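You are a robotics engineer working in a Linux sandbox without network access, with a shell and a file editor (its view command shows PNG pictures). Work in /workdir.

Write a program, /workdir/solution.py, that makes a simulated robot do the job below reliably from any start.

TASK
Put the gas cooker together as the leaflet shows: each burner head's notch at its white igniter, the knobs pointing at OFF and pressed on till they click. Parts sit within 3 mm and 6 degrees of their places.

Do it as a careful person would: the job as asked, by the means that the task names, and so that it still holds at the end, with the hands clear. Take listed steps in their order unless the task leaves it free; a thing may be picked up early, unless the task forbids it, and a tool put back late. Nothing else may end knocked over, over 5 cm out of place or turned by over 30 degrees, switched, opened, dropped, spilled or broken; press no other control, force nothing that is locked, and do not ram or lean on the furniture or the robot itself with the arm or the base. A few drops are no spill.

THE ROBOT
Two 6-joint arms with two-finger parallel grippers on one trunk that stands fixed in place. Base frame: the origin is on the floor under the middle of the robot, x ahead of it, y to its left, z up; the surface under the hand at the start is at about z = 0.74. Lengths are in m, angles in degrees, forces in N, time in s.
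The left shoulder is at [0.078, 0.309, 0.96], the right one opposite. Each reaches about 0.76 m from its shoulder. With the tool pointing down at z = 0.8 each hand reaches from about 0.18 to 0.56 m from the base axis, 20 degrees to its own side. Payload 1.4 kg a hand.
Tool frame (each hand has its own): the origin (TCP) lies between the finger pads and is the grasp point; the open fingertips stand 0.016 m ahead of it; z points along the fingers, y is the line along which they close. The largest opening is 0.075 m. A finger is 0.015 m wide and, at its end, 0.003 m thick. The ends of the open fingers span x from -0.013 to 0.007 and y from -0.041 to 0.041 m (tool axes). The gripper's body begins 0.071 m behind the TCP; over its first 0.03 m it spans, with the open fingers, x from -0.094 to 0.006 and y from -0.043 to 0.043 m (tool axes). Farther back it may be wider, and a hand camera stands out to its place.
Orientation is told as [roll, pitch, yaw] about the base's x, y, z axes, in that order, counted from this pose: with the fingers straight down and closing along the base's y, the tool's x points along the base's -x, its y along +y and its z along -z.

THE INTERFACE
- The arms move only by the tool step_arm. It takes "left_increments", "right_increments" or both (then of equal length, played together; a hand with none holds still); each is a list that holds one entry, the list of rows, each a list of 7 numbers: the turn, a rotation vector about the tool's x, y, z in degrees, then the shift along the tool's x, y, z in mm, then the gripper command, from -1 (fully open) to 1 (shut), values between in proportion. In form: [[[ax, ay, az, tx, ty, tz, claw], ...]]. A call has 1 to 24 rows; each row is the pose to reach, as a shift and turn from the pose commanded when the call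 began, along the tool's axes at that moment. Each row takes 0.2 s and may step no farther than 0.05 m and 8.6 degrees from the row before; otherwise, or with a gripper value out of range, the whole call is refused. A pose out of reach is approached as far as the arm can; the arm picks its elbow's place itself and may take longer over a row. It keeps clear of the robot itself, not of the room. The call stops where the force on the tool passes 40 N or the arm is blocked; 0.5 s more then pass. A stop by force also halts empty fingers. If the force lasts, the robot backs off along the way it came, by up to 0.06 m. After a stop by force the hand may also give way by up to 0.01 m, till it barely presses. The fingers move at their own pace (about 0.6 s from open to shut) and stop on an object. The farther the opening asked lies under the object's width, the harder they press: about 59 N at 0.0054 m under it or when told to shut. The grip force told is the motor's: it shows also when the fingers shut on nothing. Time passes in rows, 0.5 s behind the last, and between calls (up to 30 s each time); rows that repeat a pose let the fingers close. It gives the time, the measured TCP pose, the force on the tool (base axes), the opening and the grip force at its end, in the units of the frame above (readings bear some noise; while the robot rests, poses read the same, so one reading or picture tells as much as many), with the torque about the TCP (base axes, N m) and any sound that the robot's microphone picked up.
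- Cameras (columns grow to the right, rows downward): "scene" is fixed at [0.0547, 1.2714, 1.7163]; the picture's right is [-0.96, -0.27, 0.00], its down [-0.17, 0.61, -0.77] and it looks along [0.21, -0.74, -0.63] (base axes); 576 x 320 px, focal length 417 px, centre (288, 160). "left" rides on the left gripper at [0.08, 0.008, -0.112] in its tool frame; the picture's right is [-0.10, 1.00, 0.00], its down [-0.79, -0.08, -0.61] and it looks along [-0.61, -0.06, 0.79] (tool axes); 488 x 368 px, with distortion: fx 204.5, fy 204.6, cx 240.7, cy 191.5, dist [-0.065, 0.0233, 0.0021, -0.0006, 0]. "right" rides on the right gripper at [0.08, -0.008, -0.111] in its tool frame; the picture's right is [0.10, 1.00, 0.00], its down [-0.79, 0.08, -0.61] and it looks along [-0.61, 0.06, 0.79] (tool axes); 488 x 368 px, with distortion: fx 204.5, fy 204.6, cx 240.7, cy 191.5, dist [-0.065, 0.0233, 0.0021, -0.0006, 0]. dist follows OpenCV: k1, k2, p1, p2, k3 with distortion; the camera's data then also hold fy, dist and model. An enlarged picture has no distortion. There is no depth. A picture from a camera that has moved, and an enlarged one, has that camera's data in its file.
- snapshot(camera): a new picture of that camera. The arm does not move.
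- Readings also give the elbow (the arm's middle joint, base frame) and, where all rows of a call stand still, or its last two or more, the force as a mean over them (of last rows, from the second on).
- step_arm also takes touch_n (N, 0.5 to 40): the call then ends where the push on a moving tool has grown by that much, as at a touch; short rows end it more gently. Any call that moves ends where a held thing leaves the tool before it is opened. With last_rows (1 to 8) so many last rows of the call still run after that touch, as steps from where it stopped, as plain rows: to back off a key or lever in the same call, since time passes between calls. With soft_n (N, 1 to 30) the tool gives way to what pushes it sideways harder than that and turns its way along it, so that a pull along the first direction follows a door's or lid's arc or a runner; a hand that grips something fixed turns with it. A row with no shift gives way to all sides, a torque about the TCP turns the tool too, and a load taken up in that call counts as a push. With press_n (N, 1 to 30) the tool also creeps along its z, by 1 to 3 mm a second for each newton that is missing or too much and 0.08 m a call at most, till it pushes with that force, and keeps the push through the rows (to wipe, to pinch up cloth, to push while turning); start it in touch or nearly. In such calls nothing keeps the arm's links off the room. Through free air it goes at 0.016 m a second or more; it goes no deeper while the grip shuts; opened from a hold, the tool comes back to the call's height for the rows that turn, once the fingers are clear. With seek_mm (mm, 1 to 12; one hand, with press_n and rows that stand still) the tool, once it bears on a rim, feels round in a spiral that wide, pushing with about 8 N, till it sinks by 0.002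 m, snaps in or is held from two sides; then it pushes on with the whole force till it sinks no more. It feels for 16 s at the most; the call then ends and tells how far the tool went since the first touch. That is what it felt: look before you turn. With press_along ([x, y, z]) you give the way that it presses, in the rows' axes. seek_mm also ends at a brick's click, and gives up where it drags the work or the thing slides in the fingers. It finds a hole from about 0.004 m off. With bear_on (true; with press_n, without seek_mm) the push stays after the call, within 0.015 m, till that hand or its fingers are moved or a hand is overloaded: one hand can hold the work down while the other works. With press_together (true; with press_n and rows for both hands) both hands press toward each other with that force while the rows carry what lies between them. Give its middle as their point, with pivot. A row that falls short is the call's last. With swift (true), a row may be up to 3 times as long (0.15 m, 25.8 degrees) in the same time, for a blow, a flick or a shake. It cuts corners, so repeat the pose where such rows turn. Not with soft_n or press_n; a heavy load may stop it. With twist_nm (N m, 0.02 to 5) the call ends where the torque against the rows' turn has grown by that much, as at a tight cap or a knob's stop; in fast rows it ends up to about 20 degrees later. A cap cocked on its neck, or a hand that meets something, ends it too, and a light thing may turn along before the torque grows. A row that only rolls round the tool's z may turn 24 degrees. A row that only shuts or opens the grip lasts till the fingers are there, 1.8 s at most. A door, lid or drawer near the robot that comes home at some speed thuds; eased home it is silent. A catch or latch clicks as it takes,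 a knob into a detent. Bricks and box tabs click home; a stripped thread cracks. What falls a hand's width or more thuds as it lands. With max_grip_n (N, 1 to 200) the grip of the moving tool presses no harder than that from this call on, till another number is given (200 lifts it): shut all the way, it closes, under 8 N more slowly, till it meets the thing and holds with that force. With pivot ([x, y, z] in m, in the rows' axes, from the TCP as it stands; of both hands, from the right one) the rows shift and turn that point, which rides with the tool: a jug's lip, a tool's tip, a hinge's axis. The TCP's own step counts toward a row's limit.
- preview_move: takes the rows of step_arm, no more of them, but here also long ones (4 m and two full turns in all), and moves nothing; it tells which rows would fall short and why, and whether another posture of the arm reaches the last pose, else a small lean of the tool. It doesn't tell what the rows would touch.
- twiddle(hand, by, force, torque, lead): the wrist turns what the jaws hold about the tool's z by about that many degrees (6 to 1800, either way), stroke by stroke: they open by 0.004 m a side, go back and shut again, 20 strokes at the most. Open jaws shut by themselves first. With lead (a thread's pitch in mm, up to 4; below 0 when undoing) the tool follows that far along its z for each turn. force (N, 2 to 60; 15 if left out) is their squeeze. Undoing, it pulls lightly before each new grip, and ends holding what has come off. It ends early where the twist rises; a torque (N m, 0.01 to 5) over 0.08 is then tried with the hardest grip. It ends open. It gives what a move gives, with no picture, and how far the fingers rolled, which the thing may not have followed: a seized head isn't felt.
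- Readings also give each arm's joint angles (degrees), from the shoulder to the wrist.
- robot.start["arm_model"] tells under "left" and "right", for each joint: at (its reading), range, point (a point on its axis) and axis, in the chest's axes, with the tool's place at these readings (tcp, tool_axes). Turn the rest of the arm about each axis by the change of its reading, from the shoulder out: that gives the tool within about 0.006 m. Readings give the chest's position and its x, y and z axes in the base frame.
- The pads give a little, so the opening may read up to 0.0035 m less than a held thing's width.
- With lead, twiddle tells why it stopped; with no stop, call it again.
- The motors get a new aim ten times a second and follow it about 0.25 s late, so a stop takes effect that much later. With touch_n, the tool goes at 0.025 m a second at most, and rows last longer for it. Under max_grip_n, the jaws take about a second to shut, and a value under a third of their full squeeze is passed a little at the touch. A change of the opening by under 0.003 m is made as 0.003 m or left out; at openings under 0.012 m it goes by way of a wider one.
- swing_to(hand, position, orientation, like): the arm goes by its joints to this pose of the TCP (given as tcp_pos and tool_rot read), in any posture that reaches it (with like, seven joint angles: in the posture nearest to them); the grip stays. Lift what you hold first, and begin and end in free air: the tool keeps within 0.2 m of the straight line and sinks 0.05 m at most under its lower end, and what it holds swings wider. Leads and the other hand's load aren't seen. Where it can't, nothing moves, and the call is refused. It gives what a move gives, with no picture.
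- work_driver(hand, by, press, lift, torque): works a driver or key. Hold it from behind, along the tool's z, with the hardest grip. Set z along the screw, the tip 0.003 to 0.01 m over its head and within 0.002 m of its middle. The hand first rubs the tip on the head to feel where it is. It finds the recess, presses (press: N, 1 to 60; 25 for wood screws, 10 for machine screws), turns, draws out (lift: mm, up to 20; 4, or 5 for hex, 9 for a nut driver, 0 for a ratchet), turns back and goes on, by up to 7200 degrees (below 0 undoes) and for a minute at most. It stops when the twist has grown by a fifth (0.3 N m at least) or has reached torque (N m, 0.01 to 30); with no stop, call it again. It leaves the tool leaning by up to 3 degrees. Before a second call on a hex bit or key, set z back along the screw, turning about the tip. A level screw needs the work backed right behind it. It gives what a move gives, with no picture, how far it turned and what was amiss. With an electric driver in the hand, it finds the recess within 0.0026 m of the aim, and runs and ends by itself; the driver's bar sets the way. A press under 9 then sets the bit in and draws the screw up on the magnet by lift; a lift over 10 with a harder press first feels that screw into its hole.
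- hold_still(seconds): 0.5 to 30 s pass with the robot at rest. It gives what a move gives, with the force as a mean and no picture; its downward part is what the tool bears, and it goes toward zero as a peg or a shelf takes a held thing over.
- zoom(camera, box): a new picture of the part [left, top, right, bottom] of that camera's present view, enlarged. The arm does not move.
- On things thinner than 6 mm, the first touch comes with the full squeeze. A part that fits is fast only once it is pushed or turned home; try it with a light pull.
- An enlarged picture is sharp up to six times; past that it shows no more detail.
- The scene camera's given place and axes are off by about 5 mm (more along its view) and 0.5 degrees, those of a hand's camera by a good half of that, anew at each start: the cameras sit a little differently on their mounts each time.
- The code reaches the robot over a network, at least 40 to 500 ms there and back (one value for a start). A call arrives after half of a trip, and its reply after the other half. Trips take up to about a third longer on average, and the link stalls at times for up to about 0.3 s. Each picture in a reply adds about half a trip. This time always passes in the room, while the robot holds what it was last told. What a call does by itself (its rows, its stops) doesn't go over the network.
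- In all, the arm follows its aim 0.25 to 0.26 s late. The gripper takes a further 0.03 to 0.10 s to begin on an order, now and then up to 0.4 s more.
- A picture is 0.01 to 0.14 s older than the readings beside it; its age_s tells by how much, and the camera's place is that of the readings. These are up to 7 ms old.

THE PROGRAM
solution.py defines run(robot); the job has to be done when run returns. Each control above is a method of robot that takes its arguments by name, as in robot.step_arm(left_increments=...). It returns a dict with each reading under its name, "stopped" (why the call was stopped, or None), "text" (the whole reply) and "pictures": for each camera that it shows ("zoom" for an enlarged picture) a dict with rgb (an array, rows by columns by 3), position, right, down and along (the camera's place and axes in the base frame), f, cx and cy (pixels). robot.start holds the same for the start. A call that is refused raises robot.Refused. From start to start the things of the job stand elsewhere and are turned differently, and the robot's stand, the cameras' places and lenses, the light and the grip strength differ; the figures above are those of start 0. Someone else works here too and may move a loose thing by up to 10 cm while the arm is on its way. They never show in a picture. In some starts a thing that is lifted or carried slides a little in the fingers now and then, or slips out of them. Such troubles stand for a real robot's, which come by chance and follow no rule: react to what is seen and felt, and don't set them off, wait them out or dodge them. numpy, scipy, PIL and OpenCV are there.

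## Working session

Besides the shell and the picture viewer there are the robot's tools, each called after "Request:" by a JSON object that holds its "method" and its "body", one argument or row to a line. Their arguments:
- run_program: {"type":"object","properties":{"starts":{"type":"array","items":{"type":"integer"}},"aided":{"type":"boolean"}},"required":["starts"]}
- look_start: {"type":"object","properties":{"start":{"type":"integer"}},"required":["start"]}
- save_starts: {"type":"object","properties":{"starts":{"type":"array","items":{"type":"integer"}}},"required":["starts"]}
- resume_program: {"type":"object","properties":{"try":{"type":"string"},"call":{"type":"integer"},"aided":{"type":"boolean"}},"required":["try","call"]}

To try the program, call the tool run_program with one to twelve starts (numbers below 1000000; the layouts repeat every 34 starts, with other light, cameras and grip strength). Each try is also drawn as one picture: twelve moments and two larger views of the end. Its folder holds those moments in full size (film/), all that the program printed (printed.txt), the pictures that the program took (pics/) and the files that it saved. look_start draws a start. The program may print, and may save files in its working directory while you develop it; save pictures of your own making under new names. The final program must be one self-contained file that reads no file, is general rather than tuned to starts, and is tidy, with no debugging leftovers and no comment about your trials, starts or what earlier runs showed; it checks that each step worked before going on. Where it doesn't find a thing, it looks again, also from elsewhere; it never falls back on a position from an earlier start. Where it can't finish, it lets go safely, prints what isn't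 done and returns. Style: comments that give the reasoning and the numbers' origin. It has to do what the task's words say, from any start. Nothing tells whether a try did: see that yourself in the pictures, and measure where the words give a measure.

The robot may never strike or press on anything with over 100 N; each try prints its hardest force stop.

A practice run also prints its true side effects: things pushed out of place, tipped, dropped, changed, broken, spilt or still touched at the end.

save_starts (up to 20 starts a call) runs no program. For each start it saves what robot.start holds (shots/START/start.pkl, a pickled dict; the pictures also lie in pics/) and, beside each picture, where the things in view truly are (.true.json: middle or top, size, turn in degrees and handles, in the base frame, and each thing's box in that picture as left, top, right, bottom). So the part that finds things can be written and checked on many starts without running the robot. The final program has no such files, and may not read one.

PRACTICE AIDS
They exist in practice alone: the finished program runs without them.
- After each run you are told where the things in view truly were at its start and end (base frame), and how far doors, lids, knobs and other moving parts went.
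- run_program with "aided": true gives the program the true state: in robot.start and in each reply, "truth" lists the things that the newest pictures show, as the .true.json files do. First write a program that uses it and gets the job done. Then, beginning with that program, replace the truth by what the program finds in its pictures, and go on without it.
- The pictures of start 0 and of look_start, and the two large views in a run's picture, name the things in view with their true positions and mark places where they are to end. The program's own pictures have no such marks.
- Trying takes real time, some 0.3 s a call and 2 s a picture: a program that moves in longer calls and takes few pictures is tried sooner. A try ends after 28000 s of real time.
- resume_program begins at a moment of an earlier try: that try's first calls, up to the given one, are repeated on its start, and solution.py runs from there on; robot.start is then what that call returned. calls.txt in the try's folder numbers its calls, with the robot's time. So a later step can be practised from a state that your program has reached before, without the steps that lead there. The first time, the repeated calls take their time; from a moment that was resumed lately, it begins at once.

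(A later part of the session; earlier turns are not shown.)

View /workdir/tmp/m.png

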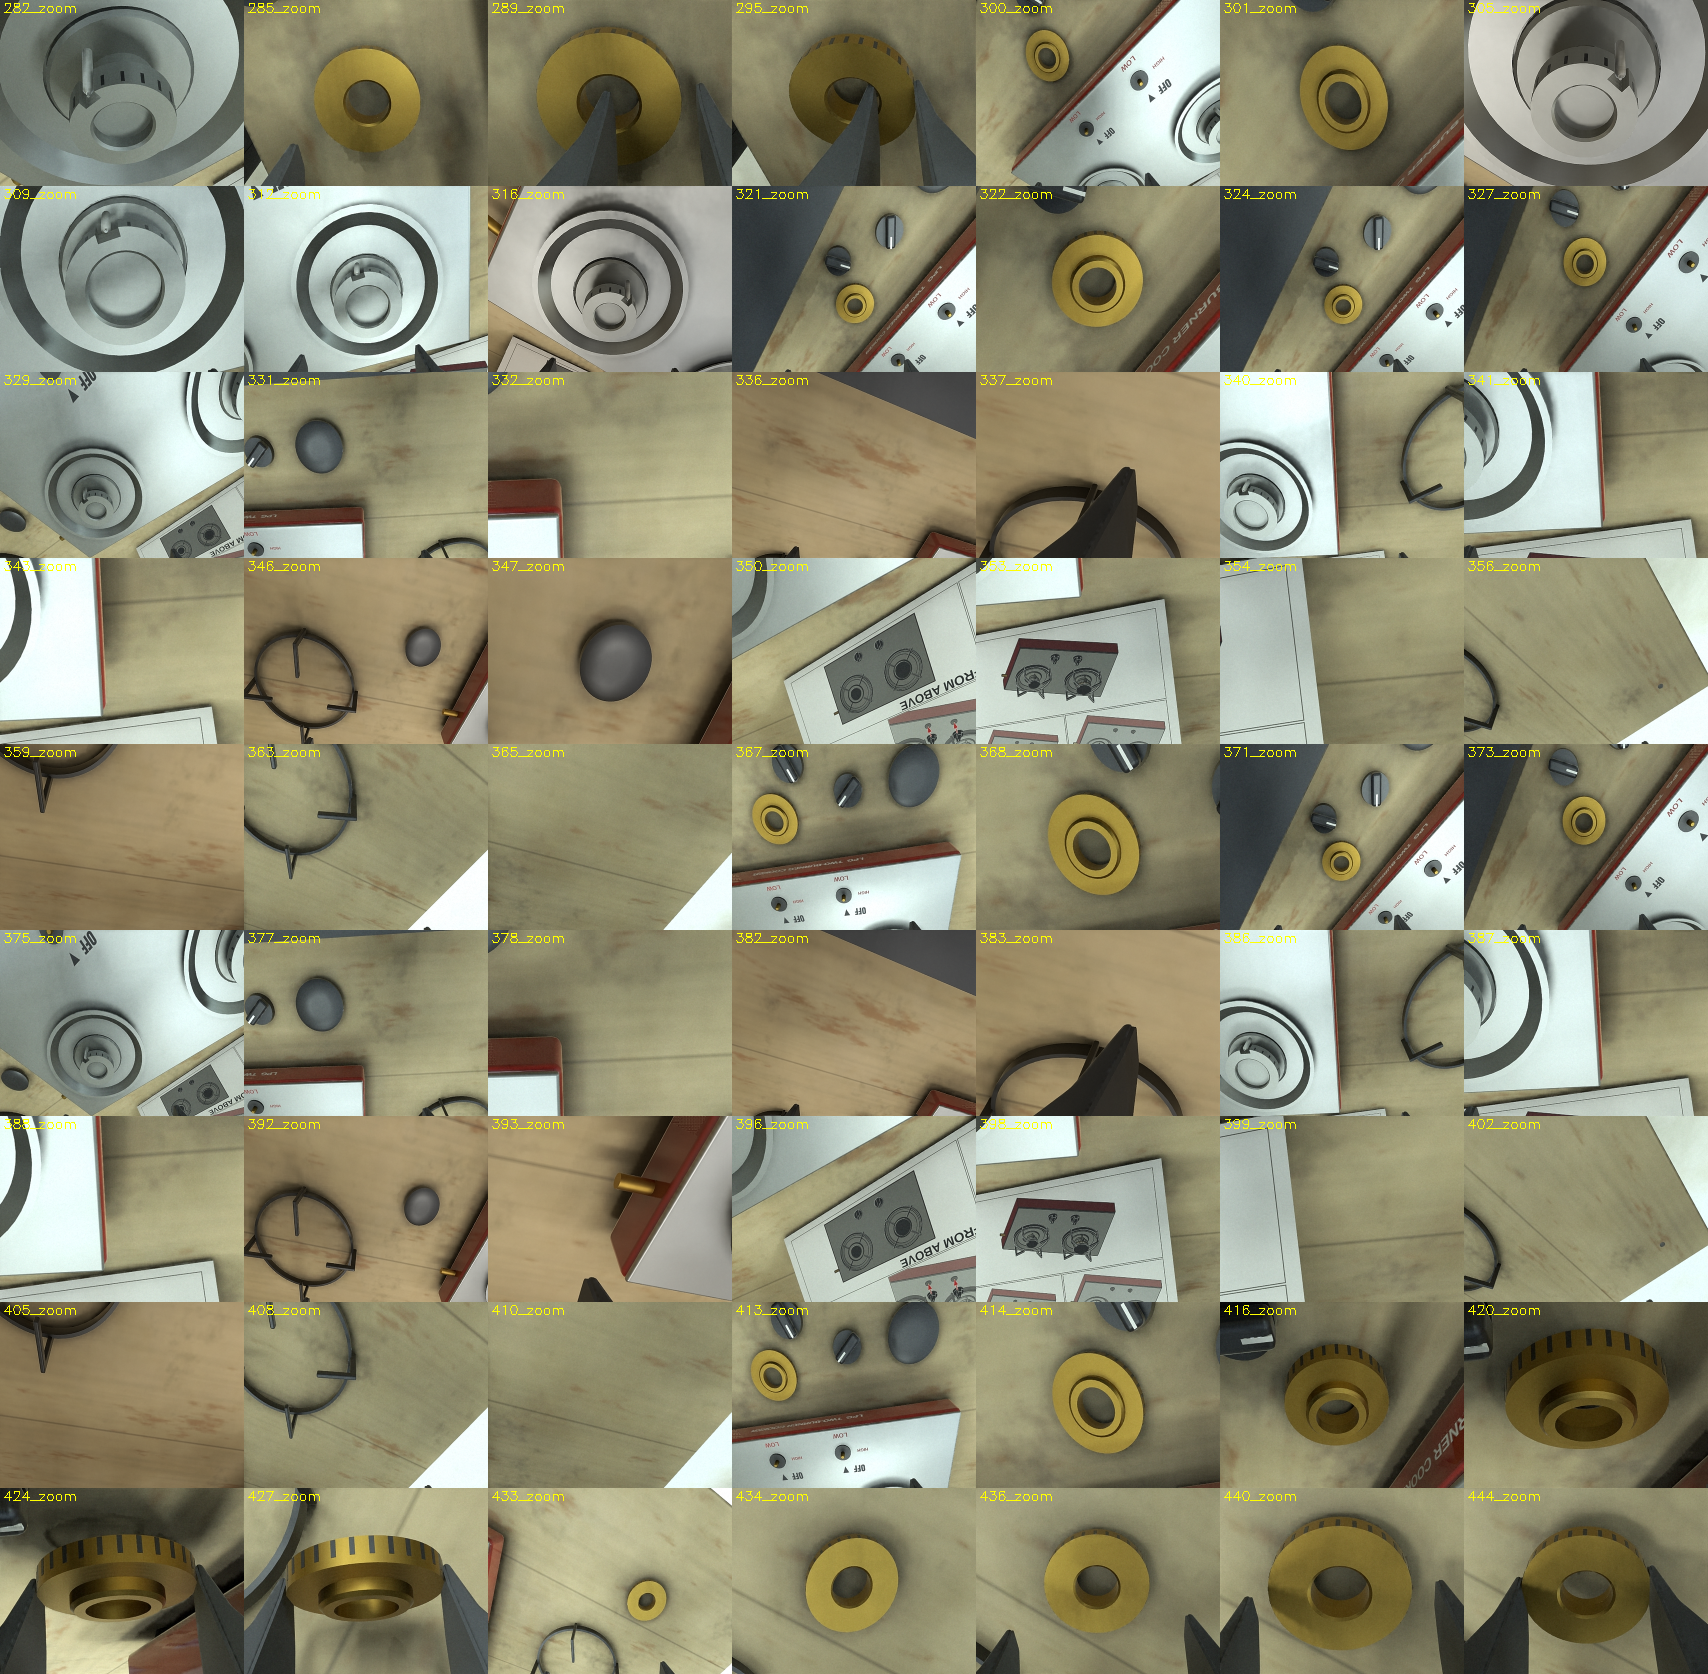

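```bash
cd /workdir && cat src/h_eyes.py src/f_world.py
```

```text
# ---------------------------------------------------------------- looking

GOOD = 0.45             # share of an outline that has to lie on edges; a wrong match gets about 0.3


def levelled(T):
    return flat(*T[:3, 3], yaw_of(T))


def attitude_scores(view, kind, T, shifts, slack, fallen):
    """How well a part's outline agrees with the picture at each shift from T, for each way that it may lie."""
    scores = []
    for lying in kind.attitudes if fallen else [np.eye(4)]:
        rows = view.outline([(kind.shape, lying)], T, (), slack + 60 * kind.radius)
        on_posts = kind is SUPPORT and 85 * DEG < tilt_of(lying) < 130 * DEG    # only then is its turn known
        scores.append(view.scores(rows[(rows[:, 7] < 1) | on_posts], T, shifts, slack, fallen))
    return np.array(scores)


def turn_by_slots(head, top):
    """How far a covered head is turned; None if the pictures do not tell.

    The flame slots under `top` are matched with those that were seen along with the notch.  They are
    dark, up to 6 degrees wide and 16 or more apart, and 21.5 mm over the head's foot."""
    angles, darks = np.arange(0, 360, 0.25) * DEG, []
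    outward = np.c_[np.cos(angles), np.sin(angles), 0 * angles]
    for part in (head, top):
        view, T = part.picture
        T = T @ flat(0, 0, head.kind.seated - part.kind.seated, -yaw_of(part.home))
        pixels = view.project(carried(T, head.kind.radius * outward + 21.5 * MM * UP))
        shade = read_image(view.image, pixels[None]).mean(2)
        filled = cv2.morphologyEx(shade, cv2.MORPH_CLOSE, np.ones((1, 33)))
        eye = inverse(T)[:3, 3]
        shown = (outward @ eye > 0.55 * np.linalg.norm(eye[:2])) & view.inside(pixels)
        darks.append(np.where(shown, np.minimum(1 - (shade[0] + 1) / (filled[0] + 1), 0.4), np.nan))
    matches = []
    for shift in range(-30, 31):
        pair = np.array([np.roll(darks[0], shift), darks[1]])
        pair = pair[:, np.isfinite(pair).all(0)]
        if pair.shape[1] > 200 and pair.std(1).min() > 0.01:        # three slots or so
            matches.append((np.corrcoef(pair)[0, 1], shift * angles[1]))
    likeness, angle = max(matches, default=(0, 0))
    return angle if likeness > 0.6 else None


class Eyes:
    """Finds things.  Poses come back in the room as the looking arm reckons it, so that its own
    errors drop out of the short move that follows."""

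    def __init__(self, robot, world):
        self.robot, self.world = robot, world

    def face(self, arm, target, height=HIGH_UP, swivel=0.0, aslant=False):
        """Bring the target into the part of the picture that the fingers leave free."""
        out, options = target - arm.foot, []
        for aside in np.arange(-40, 41, 10) * DEG:
            heading = math.atan2(out[1], out[0]) + aside
            across = turn_z(heading)[:, 1]
            for lean in np.arange(24 if aslant else -16, 60, 4) * DEG:
                R = hand_down(heading + swivel, lean)
                sight, eye = R @ turn_y(-16 * DEG) @ UP, R @ arm.mount[:3, 3]
                distance = (target[2] - height - eye[2]) / sight[2]
                T = pose(R, target - (out @ across) * across - distance * sight - eye)
                q, askew = arm.joints(T, 2 * DEG), abs(out @ across) / distance
                if q is not None and askew < 0.7:
                    hidden = BODY.hides(target[None], (T @ arm.mount)[:3, 3], 5 * MM)[0]
                    options.append((strain(q) + (lean + 0.2) ** 2 + 2 * askew ** 2 + hidden, T))
        obstacles = self.world.obstacles()
        for _, T in sorted(options, key=lambda option: option[0]):
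            if clearance(carried(T, hand_points(OPEN)), obstacles) > 0.02:
                arm.opening = OPEN
                return travel(self.world, arm, T)
        raise Trouble("no place to look from")

    def set_mount(self, arm):
        """The fingers' outlines tell where the camera really sits; it is given to 3 mm and 0.3 degrees."""
        fingers, told = [(finger_edges(arm.width), np.eye(4))], inverse(arm.mount)
        views = [arm.picture()]
        for side in (-1, 1):
            views.append(arm.picture(carried(arm.tool, [(0, side * arm.width / 2, z) for z in (-0.02, 0.016)]), 0.012))
        doubt = [3 * MM] * 3 + [0.3 * DEG] * 3
        rough = fit(views[:1], fingers, told, told, doubt, (), (12, 10, 8, 6, 4, 3, 2, 2))
        seen = fit(views, fingers, rough.place, told, doubt)
        if seen.quality > 0.6:
            arm.mount = inverse(seen.place)
        return seen.quality > 0.6

    # ------------------------------------------------------------ the cooker

    def scan_for_cooker(self, view, eye, middle, tilt, blockers=()):
        members = self.world.assembly()
        seen = search([view], members, inverse(eye) @ flat(*middle[:2], HOB), [0.05, 0.05, 0.01, tilt, tilt, 0.1],
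                      blockers, 0.25, np.arange(0, 360, 5) * DEG, 10)
        other_way = search([view], members, seen.place @ flat(0, 0, 0, math.pi),
                           [0.02, 0.02, 0.01, tilt, tilt, 0.05], blockers, 0.03)
        return max(seen, other_way, key=lambda s: s.quality)

    def find_cooker(self):
        """The scene camera hints where to look; a hand's camera has to confirm it."""
        world = self.world
        scene = View(self.robot.snapshot(camera="scene")["pictures"]["scene"])
        hint = scene.told @ self.scan_for_cooker(scene, scene.told, (0.5, 0.05), 1 * DEG).place
        for target in [hint[:3, 3]] + [np.array([x, y, HOB]) for x in (0.5, 0.4, 0.62) for y in (0.2, 0, -0.2, 0.4)]:
            arm = world.nearest_arm(target)
            try:
                self.face(arm, target)
            except Trouble:
                continue
            seen = self.scan_for_cooker(arm.picture(), arm.eye, target, 4 * DEG, world.blockers(arm))
            if seen.quality > GOOD:
                world.put_cooker(arm.eye @ seen.place)
                world.learn(arm, seen)
                return
        raise Stuck("the cooker is not to be seen")

    def see_cooker(self, arm, close_ups=(), but=None):
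        """The cooker's pose, told by its own edges and those of the parts that are on it."""
        world = self.world
        views = [arm.picture(), *close_ups]
        prior, angle = inverse(arm.eye) @ world.cooker, world.doubt(arm)
        shift = 2 * MM + angle * np.linalg.norm(prior[:3, 3])
        doubt = [shift] * 3 + [angle] * 3
        loose = [(p.kind.shape, world.where(p)) for p in world.parts if p.held is None and (p.seat is None or p is but)]
        blockers, members = world.blockers(arm, loose), world.assembly(but)
        seen = search(views[:1], members, prior, doubt, blockers, 2.5 * shift, (0, -1.5 * angle, 1.5 * angle), 3)
        if seen.quality < GOOD:
            moved = search(views[:1], members, prior, doubt, blockers, 0.11, np.arange(-30, 31, 3) * DEG, 6)
            if moved.quality > GOOD:
                seen = moved
                if np.linalg.norm(between(prior, seen.place)[:3]) > 4 * shift:
                    world.put_cooker(arm.eye @ seen.place)
            elif seen.quality < 0.35:                   # a grazing view shows less, but it is where it was
                raise Trouble("the cooker is not seen clearly")
        if close_ups:
            seen = fit(views, members, seen.place, seen.place, doubt, blockers)
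        world.learn(arm, seen)
        return arm.eye @ seen.place

    def see_dial(self, arm, expected, otherwise):
        """How far a spindle is from its expected pose, by its own collar and mark; `otherwise` if they are hidden.

        The cooker's pose rests mostly on the burners, so it may be 3 mm off at a spindle: too much for a knob."""
        world = self.world
        view = arm.picture(carried(expected, DIAL.edge_points), 0.007)
        blockers = world.blockers(arm, [thing for thing in world.things() if thing[0] is not COOKER])
        seen = search([view], [(DIAL, np.eye(4))], inverse(arm.eye) @ expected, [MM] * 3 + [0.2 * DEG] * 3,
                      blockers, 0.006, tries=3, level=False)
        return (arm.eye @ seen.place - expected)[:3, 3] if seen.quality > 0.5 and seen.length > 30 else otherwise

    # ------------------------------------------------------------ the parts

    def missing(self):
        return [kind for kind in KINDS if sum(p.kind is kind for p in self.world.parts) < WANTED.count(kind)]

    def look_for_new(self, arm, points, margin=0.0):
        """A picture round the points; once all parts were found, without the edges of the known things."""
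        world, angle = self.world, self.world.doubt(arm)
        view = arm.picture(points, margin)
        if world.ground is not None:
            groups = [(world.assembly(), world.cooker)] + [(p.kind.members, p.place) for p in world.loose()]
            sightings = [search([view], members, inverse(arm.eye) @ T, [5 * MM] * 3 + [angle] * 3,
                                world.blockers(arm), 0.01) for members, T in groups]
            for (members, _), seen in zip(groups, sightings):
                if seen.quality > 0.3:
                    view.strike(members, seen.place)
        return view

    def candidates(self, arm, target, least):
        """Places round the target where the outline of a missing part seems to lie, the likeliest first.

        At first the parts stand on the table; one that has fallen may lie anyhow, also on the cooker."""
        world, fallen = self.world, self.world.ground is not None
        view = self.look_for_new(arm, target + grid(0.12, 0.06), 0.05 * (fallen and SUPPORT in self.missing()))
        back, slack, found = inverse(arm.eye), 3 + fallen, []
        for kind in self.missing():
            for level in (TABLE, HOB + 0.003, HOB + 0.025) if fallen else (TABLE,):
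                middle = np.r_[target[:2], level]
                T = back @ pose(position=middle)
                shifts = grid(0.22, slack * np.linalg.norm(T[:3, 3]) / view.focal[0])
                shifts = shifts[view.inside(view.project(carried(T, shifts)))
                                & (world.over_cooker(middle + shifts) == (level > TABLE))]
                for p in () if fallen else world.parts:
                    distance = np.linalg.norm((middle + shifts - p.place[:3, 3])[:, :2], axis=1)
                    shifts = shifts[distance > 0.8 * (p.kind.radius + kind.radius)]
                if not len(shifts):
                    continue
                scores = attitude_scores(view, kind, T, shifts, slack, fallen).max(0)
                while scores.max() > least:
                    best = shifts[scores.argmax()]
                    found.append((scores.max(), kind, middle + best))
                    scores[np.linalg.norm(shifts - best, axis=1) < kind.radius] = 0
        return sorted(found, key=lambda c: -c[0])

    def identify(self, arm, guess, where):
        """Look closely at a candidate and add the part that it proves to be."""
        world, angle, back = self.world, self.world.doubt(arm), inverse(arm.eye)
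        blockers, fallen = world.blockers(arm, world.things()), world.ground is not None
        view = self.look_for_new(arm, where + np.vstack([guess.points, fallen * 2 * guess.radius * UP]), 0.025)
        trials = [(kind, pose(position=where), [0.01, 0.01, 3 * MM, angle, angle, 0.1], 3)
                  for kind in KINDS if 0.6 < kind.radius / guess.radius < 1.7]
        if fallen:
            shifts, T = grid(0.024, 2 * MM), back @ pose(position=where)
            slack = round(2 * MM * view.focal[0] / np.linalg.norm(T[:3, 3]))
            scores = attitude_scores(view, guess, T, shifts, max(slack, 3), True)
            trials += [(guess, shifted(guess.attitudes[k], where + shifts[scores[k].argmax()]),
                        [8 * MM] * 3 + [10 * DEG] * 3, 1) for k in np.argsort(-scores.max(1))[:10]]
        sightings = [(kind, locate(view, kind, back @ T, doubt, blockers, 0.006 * tries, 0, tries))
                     for kind, T, doubt, tries in trials]
        if fallen:                                      # a near miss may have caught on the wrong ones of its edges
            for _ in range(2):
                kind, seen = max(sightings, key=lambda s: s[1].length * (s[1].quality - 0.2) * s[1].weakest)
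                if 0.25 < seen.quality < 0.6:
                    sightings.append((kind, locate(view, kind, seen.place, [6 * MM] * 3 + [4 * DEG] * 3, blockers,
                                                   0.008, 0)))
        # A plain outline also fits a richer one, so the length of what matches decides.
        kind, seen = max(sightings, key=lambda s: s[1].length * (s[1].quality - 0.5) * (s[1].weakest > 0.25))
        # A tumbled part shows its edges less well, but a match that is mostly hidden proves little.
        # Seen edge-on a part without posts is little more than a straight line, which many things have.
        shown = min(1, seen.length / np.clip(view.outline(kind.members, seen.place)[:, 6].sum(), 1, 400))
        edge_on = abs(seen.place[:3, 2] @ seen.place[:3, 3]) < 0.17 * np.linalg.norm(seen.place[:3, 3])
        needed = 0.72 if edge_on and kind is not SUPPORT else 0.55
        proven = seen.quality * shown ** 0.5 > needed if fallen else seen.quality > 0.63
        if proven and seen.weakest > 0.25 and kind in self.missing():
            part = Part(kind, None)
            self.settle(arm, part, seen)
            world.parts.append(part)
            world.widen(carried(part.place, kind.points))

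    def survey(self, near):
        """Look over the table and the cooker, beginning `near` a point, till no part is missing."""
        world = self.world
        targets = [np.array([x, y, TABLE]) for x in (0.28, 0.48, 0.68) for y in (-0.25, 0.03, 0.31, 0.59)]
        if world.ground is None:
            targets.sort(key=lambda t: np.linalg.norm(t - near) + world.over_cooker(t))
        else:
            targets = sorted([near, *targets], key=lambda t: np.linalg.norm((t - near)[:2]))
            targets = [np.array([*t[:2], HOB if world.over_cooker(t) else TABLE]) for t in targets]
        for swivel, shift, least in ((0, 0, 0.13), (0.4, (0.07, 0.1, 0), 0.08), (-0.4, (-0.07, -0.1, 0), 0.08)):
            for target in targets:
                arm, tried = world.nearest_arm(target + shift), []
                try:
                    self.face(arm, target + shift, swivel=swivel)
                except Trouble:
                    continue
                known = len(world.parts)
                for _, kind, where in self.candidates(arm, target + shift, least):
                    taken = [(p.place[:3, 3], 0.8 * (p.kind.radius + kind.radius)) for p in world.parts[known:]]
                    taken += [(at, 0.02) for other, at in tried if 0.6 < kind.radius / other.radius < 1.7]
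                    new = all(np.linalg.norm(where - at) > room for at, room in taken)
                    later = swivel == 0 and world.misleads(where, arm.eye[:3, 3])
                    if new and not later and len(tried) < 10 and kind in self.missing():
                        tried.append((kind, where))
                        self.identify(arm, kind, where)
                if not self.missing():
                    return
        raise Stuck("these parts are not to be seen: " + ", ".join(kind.name for kind in self.missing()))

    def settle(self, arm, part, seen):
        """Note a loose part's place.  One that lies flat on the table also corrects the arm's errors."""
        T = arm.eye @ seen.place
        part.place, part.turn_known = T, not seen.key_missed and (part.turn_known or seen.keyed > GOOD)
        if tilt_of(T) < 5 * DEG and abs(T[2, 3] - TABLE) < 0.012:
            self.world.learn(arm, seen, flat(*T[:2, 3], TABLE, yaw_of(T)))
            T = levelled(arm.eye @ seen.place)
            part.place = flat(*T[:2, 3], TABLE, yaw_of(T))
        return T

    def see_part(self, arm, part, reach):
        """The pose of a loose part that lies within `reach` of where it is expected; else None."""
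        world, kind, angle = self.world, part.kind, self.world.doubt(arm)
        view = arm.picture(carried(part.place, kind.points), reach)
        standing = part.place[2, 3] == TABLE
        doubt = [reach, reach, 2.5 * MM, angle, angle, 0.1] if standing else [6 * MM] * 3 + [4 * DEG] * 3
        seen = locate(view, kind, inverse(arm.eye) @ part.place, doubt,
                      world.blockers(arm, world.things(but=[part])), reach, 0.15)
        if seen.quality < (0.6 if standing and seen.key_missed else 0.5) or (not standing and seen.weakest < 0.15):
            return None
        return self.settle(arm, part, seen)

    def see_load(self, arm):
        """Measure how the part sits in the fingers; gives the picture."""
        world, part = self.world, arm.load
        view = arm.picture(carried(arm.tool @ part.held, part.kind.points), 0.012)
        posts = [thing for thing in world.things() if thing[0] is SUPPORT.shape]
        doubt, blockers = [3 * MM] * 3 + [5 * DEG] * 3, world.blockers(arm, posts)[:-1]
        seen = locate(view, part.kind, inverse(arm.mount) @ part.held, doubt, blockers, 0.008)
        if part.kind is KNOB and seen.keyed < 0.6:      # only its white line tells that it has turned in the fingers
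            starts = [seen.place @ flat(0, 0, 0, yaw * DEG) for yaw in (-18, -12, -6, 6, 12, 18)]
            turned = max((fit([view], KNOB.members, T, T, doubt, blockers, (4, 3, 2, 2)) for T in starts),
                         key=lambda s: s.keyed)
            if turned.keyed > max(0.6, seen.keyed + 0.15) and turned.quality > seen.quality:
                seen = turned
        # In the hand's shadow its edges may be faint; a weak match counts where it tells nothing new.
        change = between(part.held, arm.mount @ seen.place)
        if seen.quality < (0.3 if (np.abs(change) < [MM] * 3 + [2 * DEG] * 3).all() else GOOD):
            raise Trouble(f"the {part.kind.name} is not seen in the fingers")
        part.held = arm.mount @ seen.place
        return view

    def see_seated(self, arm, part):
        """Where a part that should be on its seat is, in the cooker's frame; None if it is not near there."""
        world, kind = self.world, part.kind
        view = arm.picture(carried(world.where(part), kind.points), 0.012)
        in_room = self.see_cooker(arm, [view], but=part)    # this also corrects arm.eye
        cooker = inverse(arm.eye) @ in_room
        blockers = world.blockers(arm) + [(shape, cooker @ T, -0.3 * MM) for shape, T in world.assembly(but=part)]
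        # From above, a disc tilted by some degrees looks like a level one, so a tilt has to match clearly better.
        level, free = [locate(view, kind, cooker @ part.seat, [3 * MM, 3 * MM, 4 * MM, tilt, tilt, 7 * DEG], blockers,
                              0.008, tries=tries) for tilt, tries in ((0.1 * DEG, 3), (7 * DEG, 13))]
        seen = level if level.quality > max(GOOD, free.quality - 0.03) else free
        if seen.quality < GOOD or (kind.folds and seen.keyed < 0.3):
            return None
        if not kind.folds:                              # a round part's turn cannot be seen
            seen.place = seen.place @ flat(0, 0, 0, yaw_of(inverse(seen.place) @ cooker @ part.home))
        part.picture = view, seen.place
        # Distance is told by size alone, to some 3 mm; within that the part is taken to be at its seat's height.
        found = inverse(cooker) @ seen.place
        sight = cooker[:3, :3].T @ seen.place[:3, 3] / np.linalg.norm(seen.place[:3, 3])
        return shifted(found, sight * np.clip((kind.seated - found[2, 3]) / sight[2], -3 * MM, 3 * MM))


# ---------------------------------------------------------------- what is where

COOKER = cooker_shape()
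DIAL = add_dial(Shape(), mark_weight=2)                 # the mark stays out of the knob's shadow
CORNERS = [(x * HALF_X * MM, y * HALF_Y * MM, 0) for x in (-1, 1) for y in (-1, 1)]


def fixed_shapes():
    """The table, and the robot's platform, mast and shoulders with the margin that the arms keep from them."""
    table, body = Shape(), Shape()
    table.box((-500, -1500, 0), (1500, 1500, TABLE / MM))
    body.box((-200, -444, 798), (163, 444, 868))
    body.box((-200, -80, 868), (60, 80, 1600))
    for y in (-300, 300):
        body.box((0, y - 50, 868), (130, y + 50, 1010))
    return table, body


TABLE_TOP, BODY = fixed_shapes()
LEAFLET = Shape()                                       # room left for the leaflet that leans behind the cooker
LEAFLET.solid([(x, y, z) for y in (-290, 290) for x, z in ((160, -62), (450, -62), (290, 220), (450, 220))])


class World:
    """The things, and a Kalman filter for both arms' errors and the cooker's x, y and yaw."""

    def __init__(self, robot):
        self.state = np.zeros(21)
        arm_doubt = [*np.array([1, 2, 2.5, 3, 1, 1.5]) * DEG, 3 * MM, 3 * MM, 3 * MM]
        self.covariance = np.diag(np.array(2 * arm_doubt + [0, 0, 0]) ** 2)
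        self.arms = Arm(robot, "left", self.state[:9]), Arm(robot, "right", self.state[9:18])
        self.cooker_known = False
        self.parts = []
        self.losses = []                                # the points where parts were lost, the latest last
        self.phantoms = []                              # those where a tumbled part failed a second look
        self.shaken = False                             # whether something may have hit the parts that are on
        self.ground = None                              # lines round the part of the table that is known to be there
        self.sides, self.walls = [0.0, 0.0], None
        for arm in self.arms:
            self.widen([arm.foot, *carried(arm.tool, hand_points(OPEN))])

    def widen(self, points):
        """A wall may stand beside the table: the hands go at most 9 cm beyond what is known to be there."""
        y = np.array(points)[:, 1]
        self.sides = [min(self.sides[0], y.min() - 0.09), max(self.sides[1], y.max() + 0.09)]
        self.walls = Shape()
        for side, far in zip(self.sides, (-3000, 3000)):
            self.walls.box((-3000, side / MM, 0), (3000, far, 3000))

    @property
    def cooker(self):
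        return flat(self.state[18], self.state[19], HOB, self.state[20])

    def put_cooker(self, T):
        """Start the cooker's place anew."""
        self.state[18:] = *T[:2, 3], yaw_of(T)
        self.covariance[18:], self.covariance[:, 18:] = 0, 0
        self.covariance[18:, 18:] = np.diag([0.1, 0.1, 0.3]) ** 2
        self.cooker_known = True
        self.widen(carried(T, CORNERS))

    def other(self, arm):
        return self.arms[arm is self.arms[0]]

    def parking(self, arm):
        """The tool's pose high up at the arm's own side, out of the other arm's way."""
        y = np.clip(math.copysign(0.4, arm.foot[1]), self.sides[0] + 0.1, self.sides[1] - 0.1)
        azimuth = math.asin((y - arm.foot[1]) / 0.25)
        return pose(hand_down(azimuth), (arm.foot[0] + 0.25 * math.cos(azimuth), y, HIGH_UP))

    def nearest_arm(self, point):
        return min(self.arms, key=lambda arm: np.linalg.norm(point - arm.foot))

    def over_cooker(self, points, margin=0.0):
        return (np.abs(carried(inverse(self.cooker), points)[..., :2]) - margin < (HALF_X * MM, HALF_Y * MM)).all(-1)

    def loose(self):
        return [p for p in self.parts if p.seat is None and p.held is None]

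    def seated(self):
        return [p for p in self.parts if p.seat is not None]

    def where(self, part):
        return part.place if part.seat is None else self.cooker @ part.seat

    def lose(self, part, doubted=False):
        """Forget a part that is not where it was, or perhaps never was there; it has to be looked for anew."""
        self.parts.remove(part)
        self.losses.append(carried(part.place, part.kind.height / 2 * UP))
        self.shaken |= self.over_cooker(self.losses[-1], part.kind.radius)
        if doubted and part.place[2, 3] != TABLE:
            self.phantoms.append(self.losses[-1])

    def misleads(self, point, eye):
        """Whether what looks like a fallen part there was no part before, or is rather a drawing on the leaflet."""
        if not self.losses:
            return False
        beyond = point + np.linspace(0, 0.3, 7)[:, None] * (point - eye)
        beyond = beyond[np.cumsum(COOKER.gaps(carried(inverse(self.cooker), beyond)) < 0) == 0]
        drawn = (LEAFLET.gaps(beyond - self.cooker[:3, 3]) < 0.01).any()
        return count_near(self.phantoms, point) > 1 or (drawn and count_near(self.true_losses(), point, 0.15) == 0)

    def true_losses(self):
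        return [point for point in self.losses if not count_near(self.phantoms, point, MM)]

    def over(self, part):
        """The parts that were put on the same burner after this one."""
        return [p for p in self.seated() if KINDS.index(p.kind) > KINDS.index(part.kind)
                and np.linalg.norm((p.home - part.home)[:2, 3]) < 0.01]

    def covers(self, part):
        """The ring and the cap that lie on this part, if it is a head."""
        return [p for p in self.over(part) if p.kind in ON_HEAD and part.kind in HEADS]

    def unseat(self, part, found):
        """A part is not home but at `found` on the cooker, or gone.  It and all that is over it count as loose."""
        part.seat = part.seat if found is None else found
        for p in [part, *self.over(part)]:
            p.place, p.seat = self.where(p), None
        if found is None:
            self.lose(part)

    def note_ground(self):
        """Wherever things stand, and between them, there is table."""
        points = np.vstack([carried(self.cooker, CORNERS)] + [carried(p.place, p.kind.points) for p in self.parts])
        self.ground = ConvexHull(points[:, :2]).equations
        self.widen(points)

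    def assembly(self, but=None):
        """The cooker with the parts that are on it."""
        return [(COOKER, np.eye(4))] + [(p.kind.shape, p.seat) for p in self.seated() if p is not but]

    def things(self, but=()):
        found = [(p.kind.shape, self.where(p)) for p in self.parts if p.held is None and p not in but]
        return found + [(COOKER, self.cooker)] * self.cooker_known

    def obstacles(self, but=()):
        found = self.things(but) + [(BODY, np.eye(4)), (self.walls, np.eye(4))]
        if self.cooker_known:
            found.append((LEAFLET, pose(position=self.cooker[:3, 3])))
        return [(shape, inverse(T)) for shape, T in found]

    def blockers(self, arm, things=()):
        """What may hide edges from this hand's camera."""
        back, tool = inverse(arm.eye), inverse(arm.mount)
        found = [(hand_shape(arm.width), tool, 1.5 * MM)] + [(shape, back @ T, 2 * MM) for shape, T in things]
        found.append((BODY, back, 5 * MM))
        if arm.load:
            found.append((arm.load.kind.shape, tool @ arm.load.held, 1.5 * MM))
        return found

    def learn(self, arm, seen, level=None):
        """Correct the arm's errors by a sighting of the cooker, or of a part that lies at `level`."""
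        covariance = 4 * seen.covariance                # neighbouring edge points err alike
        if level is not None:
            covariance += np.diag([0.05, 0.05, 0, 0, 0, 0.5]) ** 2

        def miss():
            return between(arm.eye, (self.cooker if level is None else level) @ inverse(seen.place))

        residual, rate = miss(), np.zeros((6, len(self.state)))
        for i in range(len(self.state)):
            self.state[i] += 1e-5
            rate[:, i] = (residual - miss()) * 1e5
            self.state[i] -= 1e-5
        R, p = seen.place[:3, :3], seen.place[:3, 3]
        spread = np.block([[R, np.cross(p, R.T).T], [0 * R, R]])
        # The joints' sag, which the filter leaves out, amounts to about 1 mm and 0.35 degrees.
        noise = spread @ covariance @ spread.T + np.diag([MM] * 3 + [0.35 * DEG] * 3) ** 2
        total = rate @ self.covariance @ rate.T + noise
        if residual @ np.linalg.solve(total, residual) > 50:
            return False
        gain = self.covariance @ rate.T @ np.linalg.inv(total)
        self.state += gain @ residual
        self.covariance -= gain @ rate @ self.covariance
        return True

    def doubt(self, arm):
        """How far the camera's direction may still be off."""
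        first = 9 * self.arms.index(arm)
        pitch = self.covariance[first + 1:first + 4, first + 1:first + 4].sum()
        return math.sqrt(pitch + self.covariance[first + 4, first + 4] + (0.5 * DEG) ** 2)


def count_near(points, point, reach=0.025):
    return sum(np.linalg.norm((other - point)[:2]) < reach for other in points)


def in_sight(part, eye):
    """The share of a loose part that the robot's platform leaves visible to a camera at this pose."""
    return 1 - BODY.hides(carried(part.place, part.kind.points), eye[:3, 3], 5 * MM).mean()


def clearance(points, obstacles):
    """The least distance of each set of points (the last two axes) from the obstacles."""
    every = points.reshape(-1, 3)
    gaps = np.full(len(every), 1.0)
    for shape, back in obstacles:
        gaps = np.minimum(gaps, shape.gaps(carried(back, every)))
    return gaps.reshape(points.shape[:-1]).min(-1)
```

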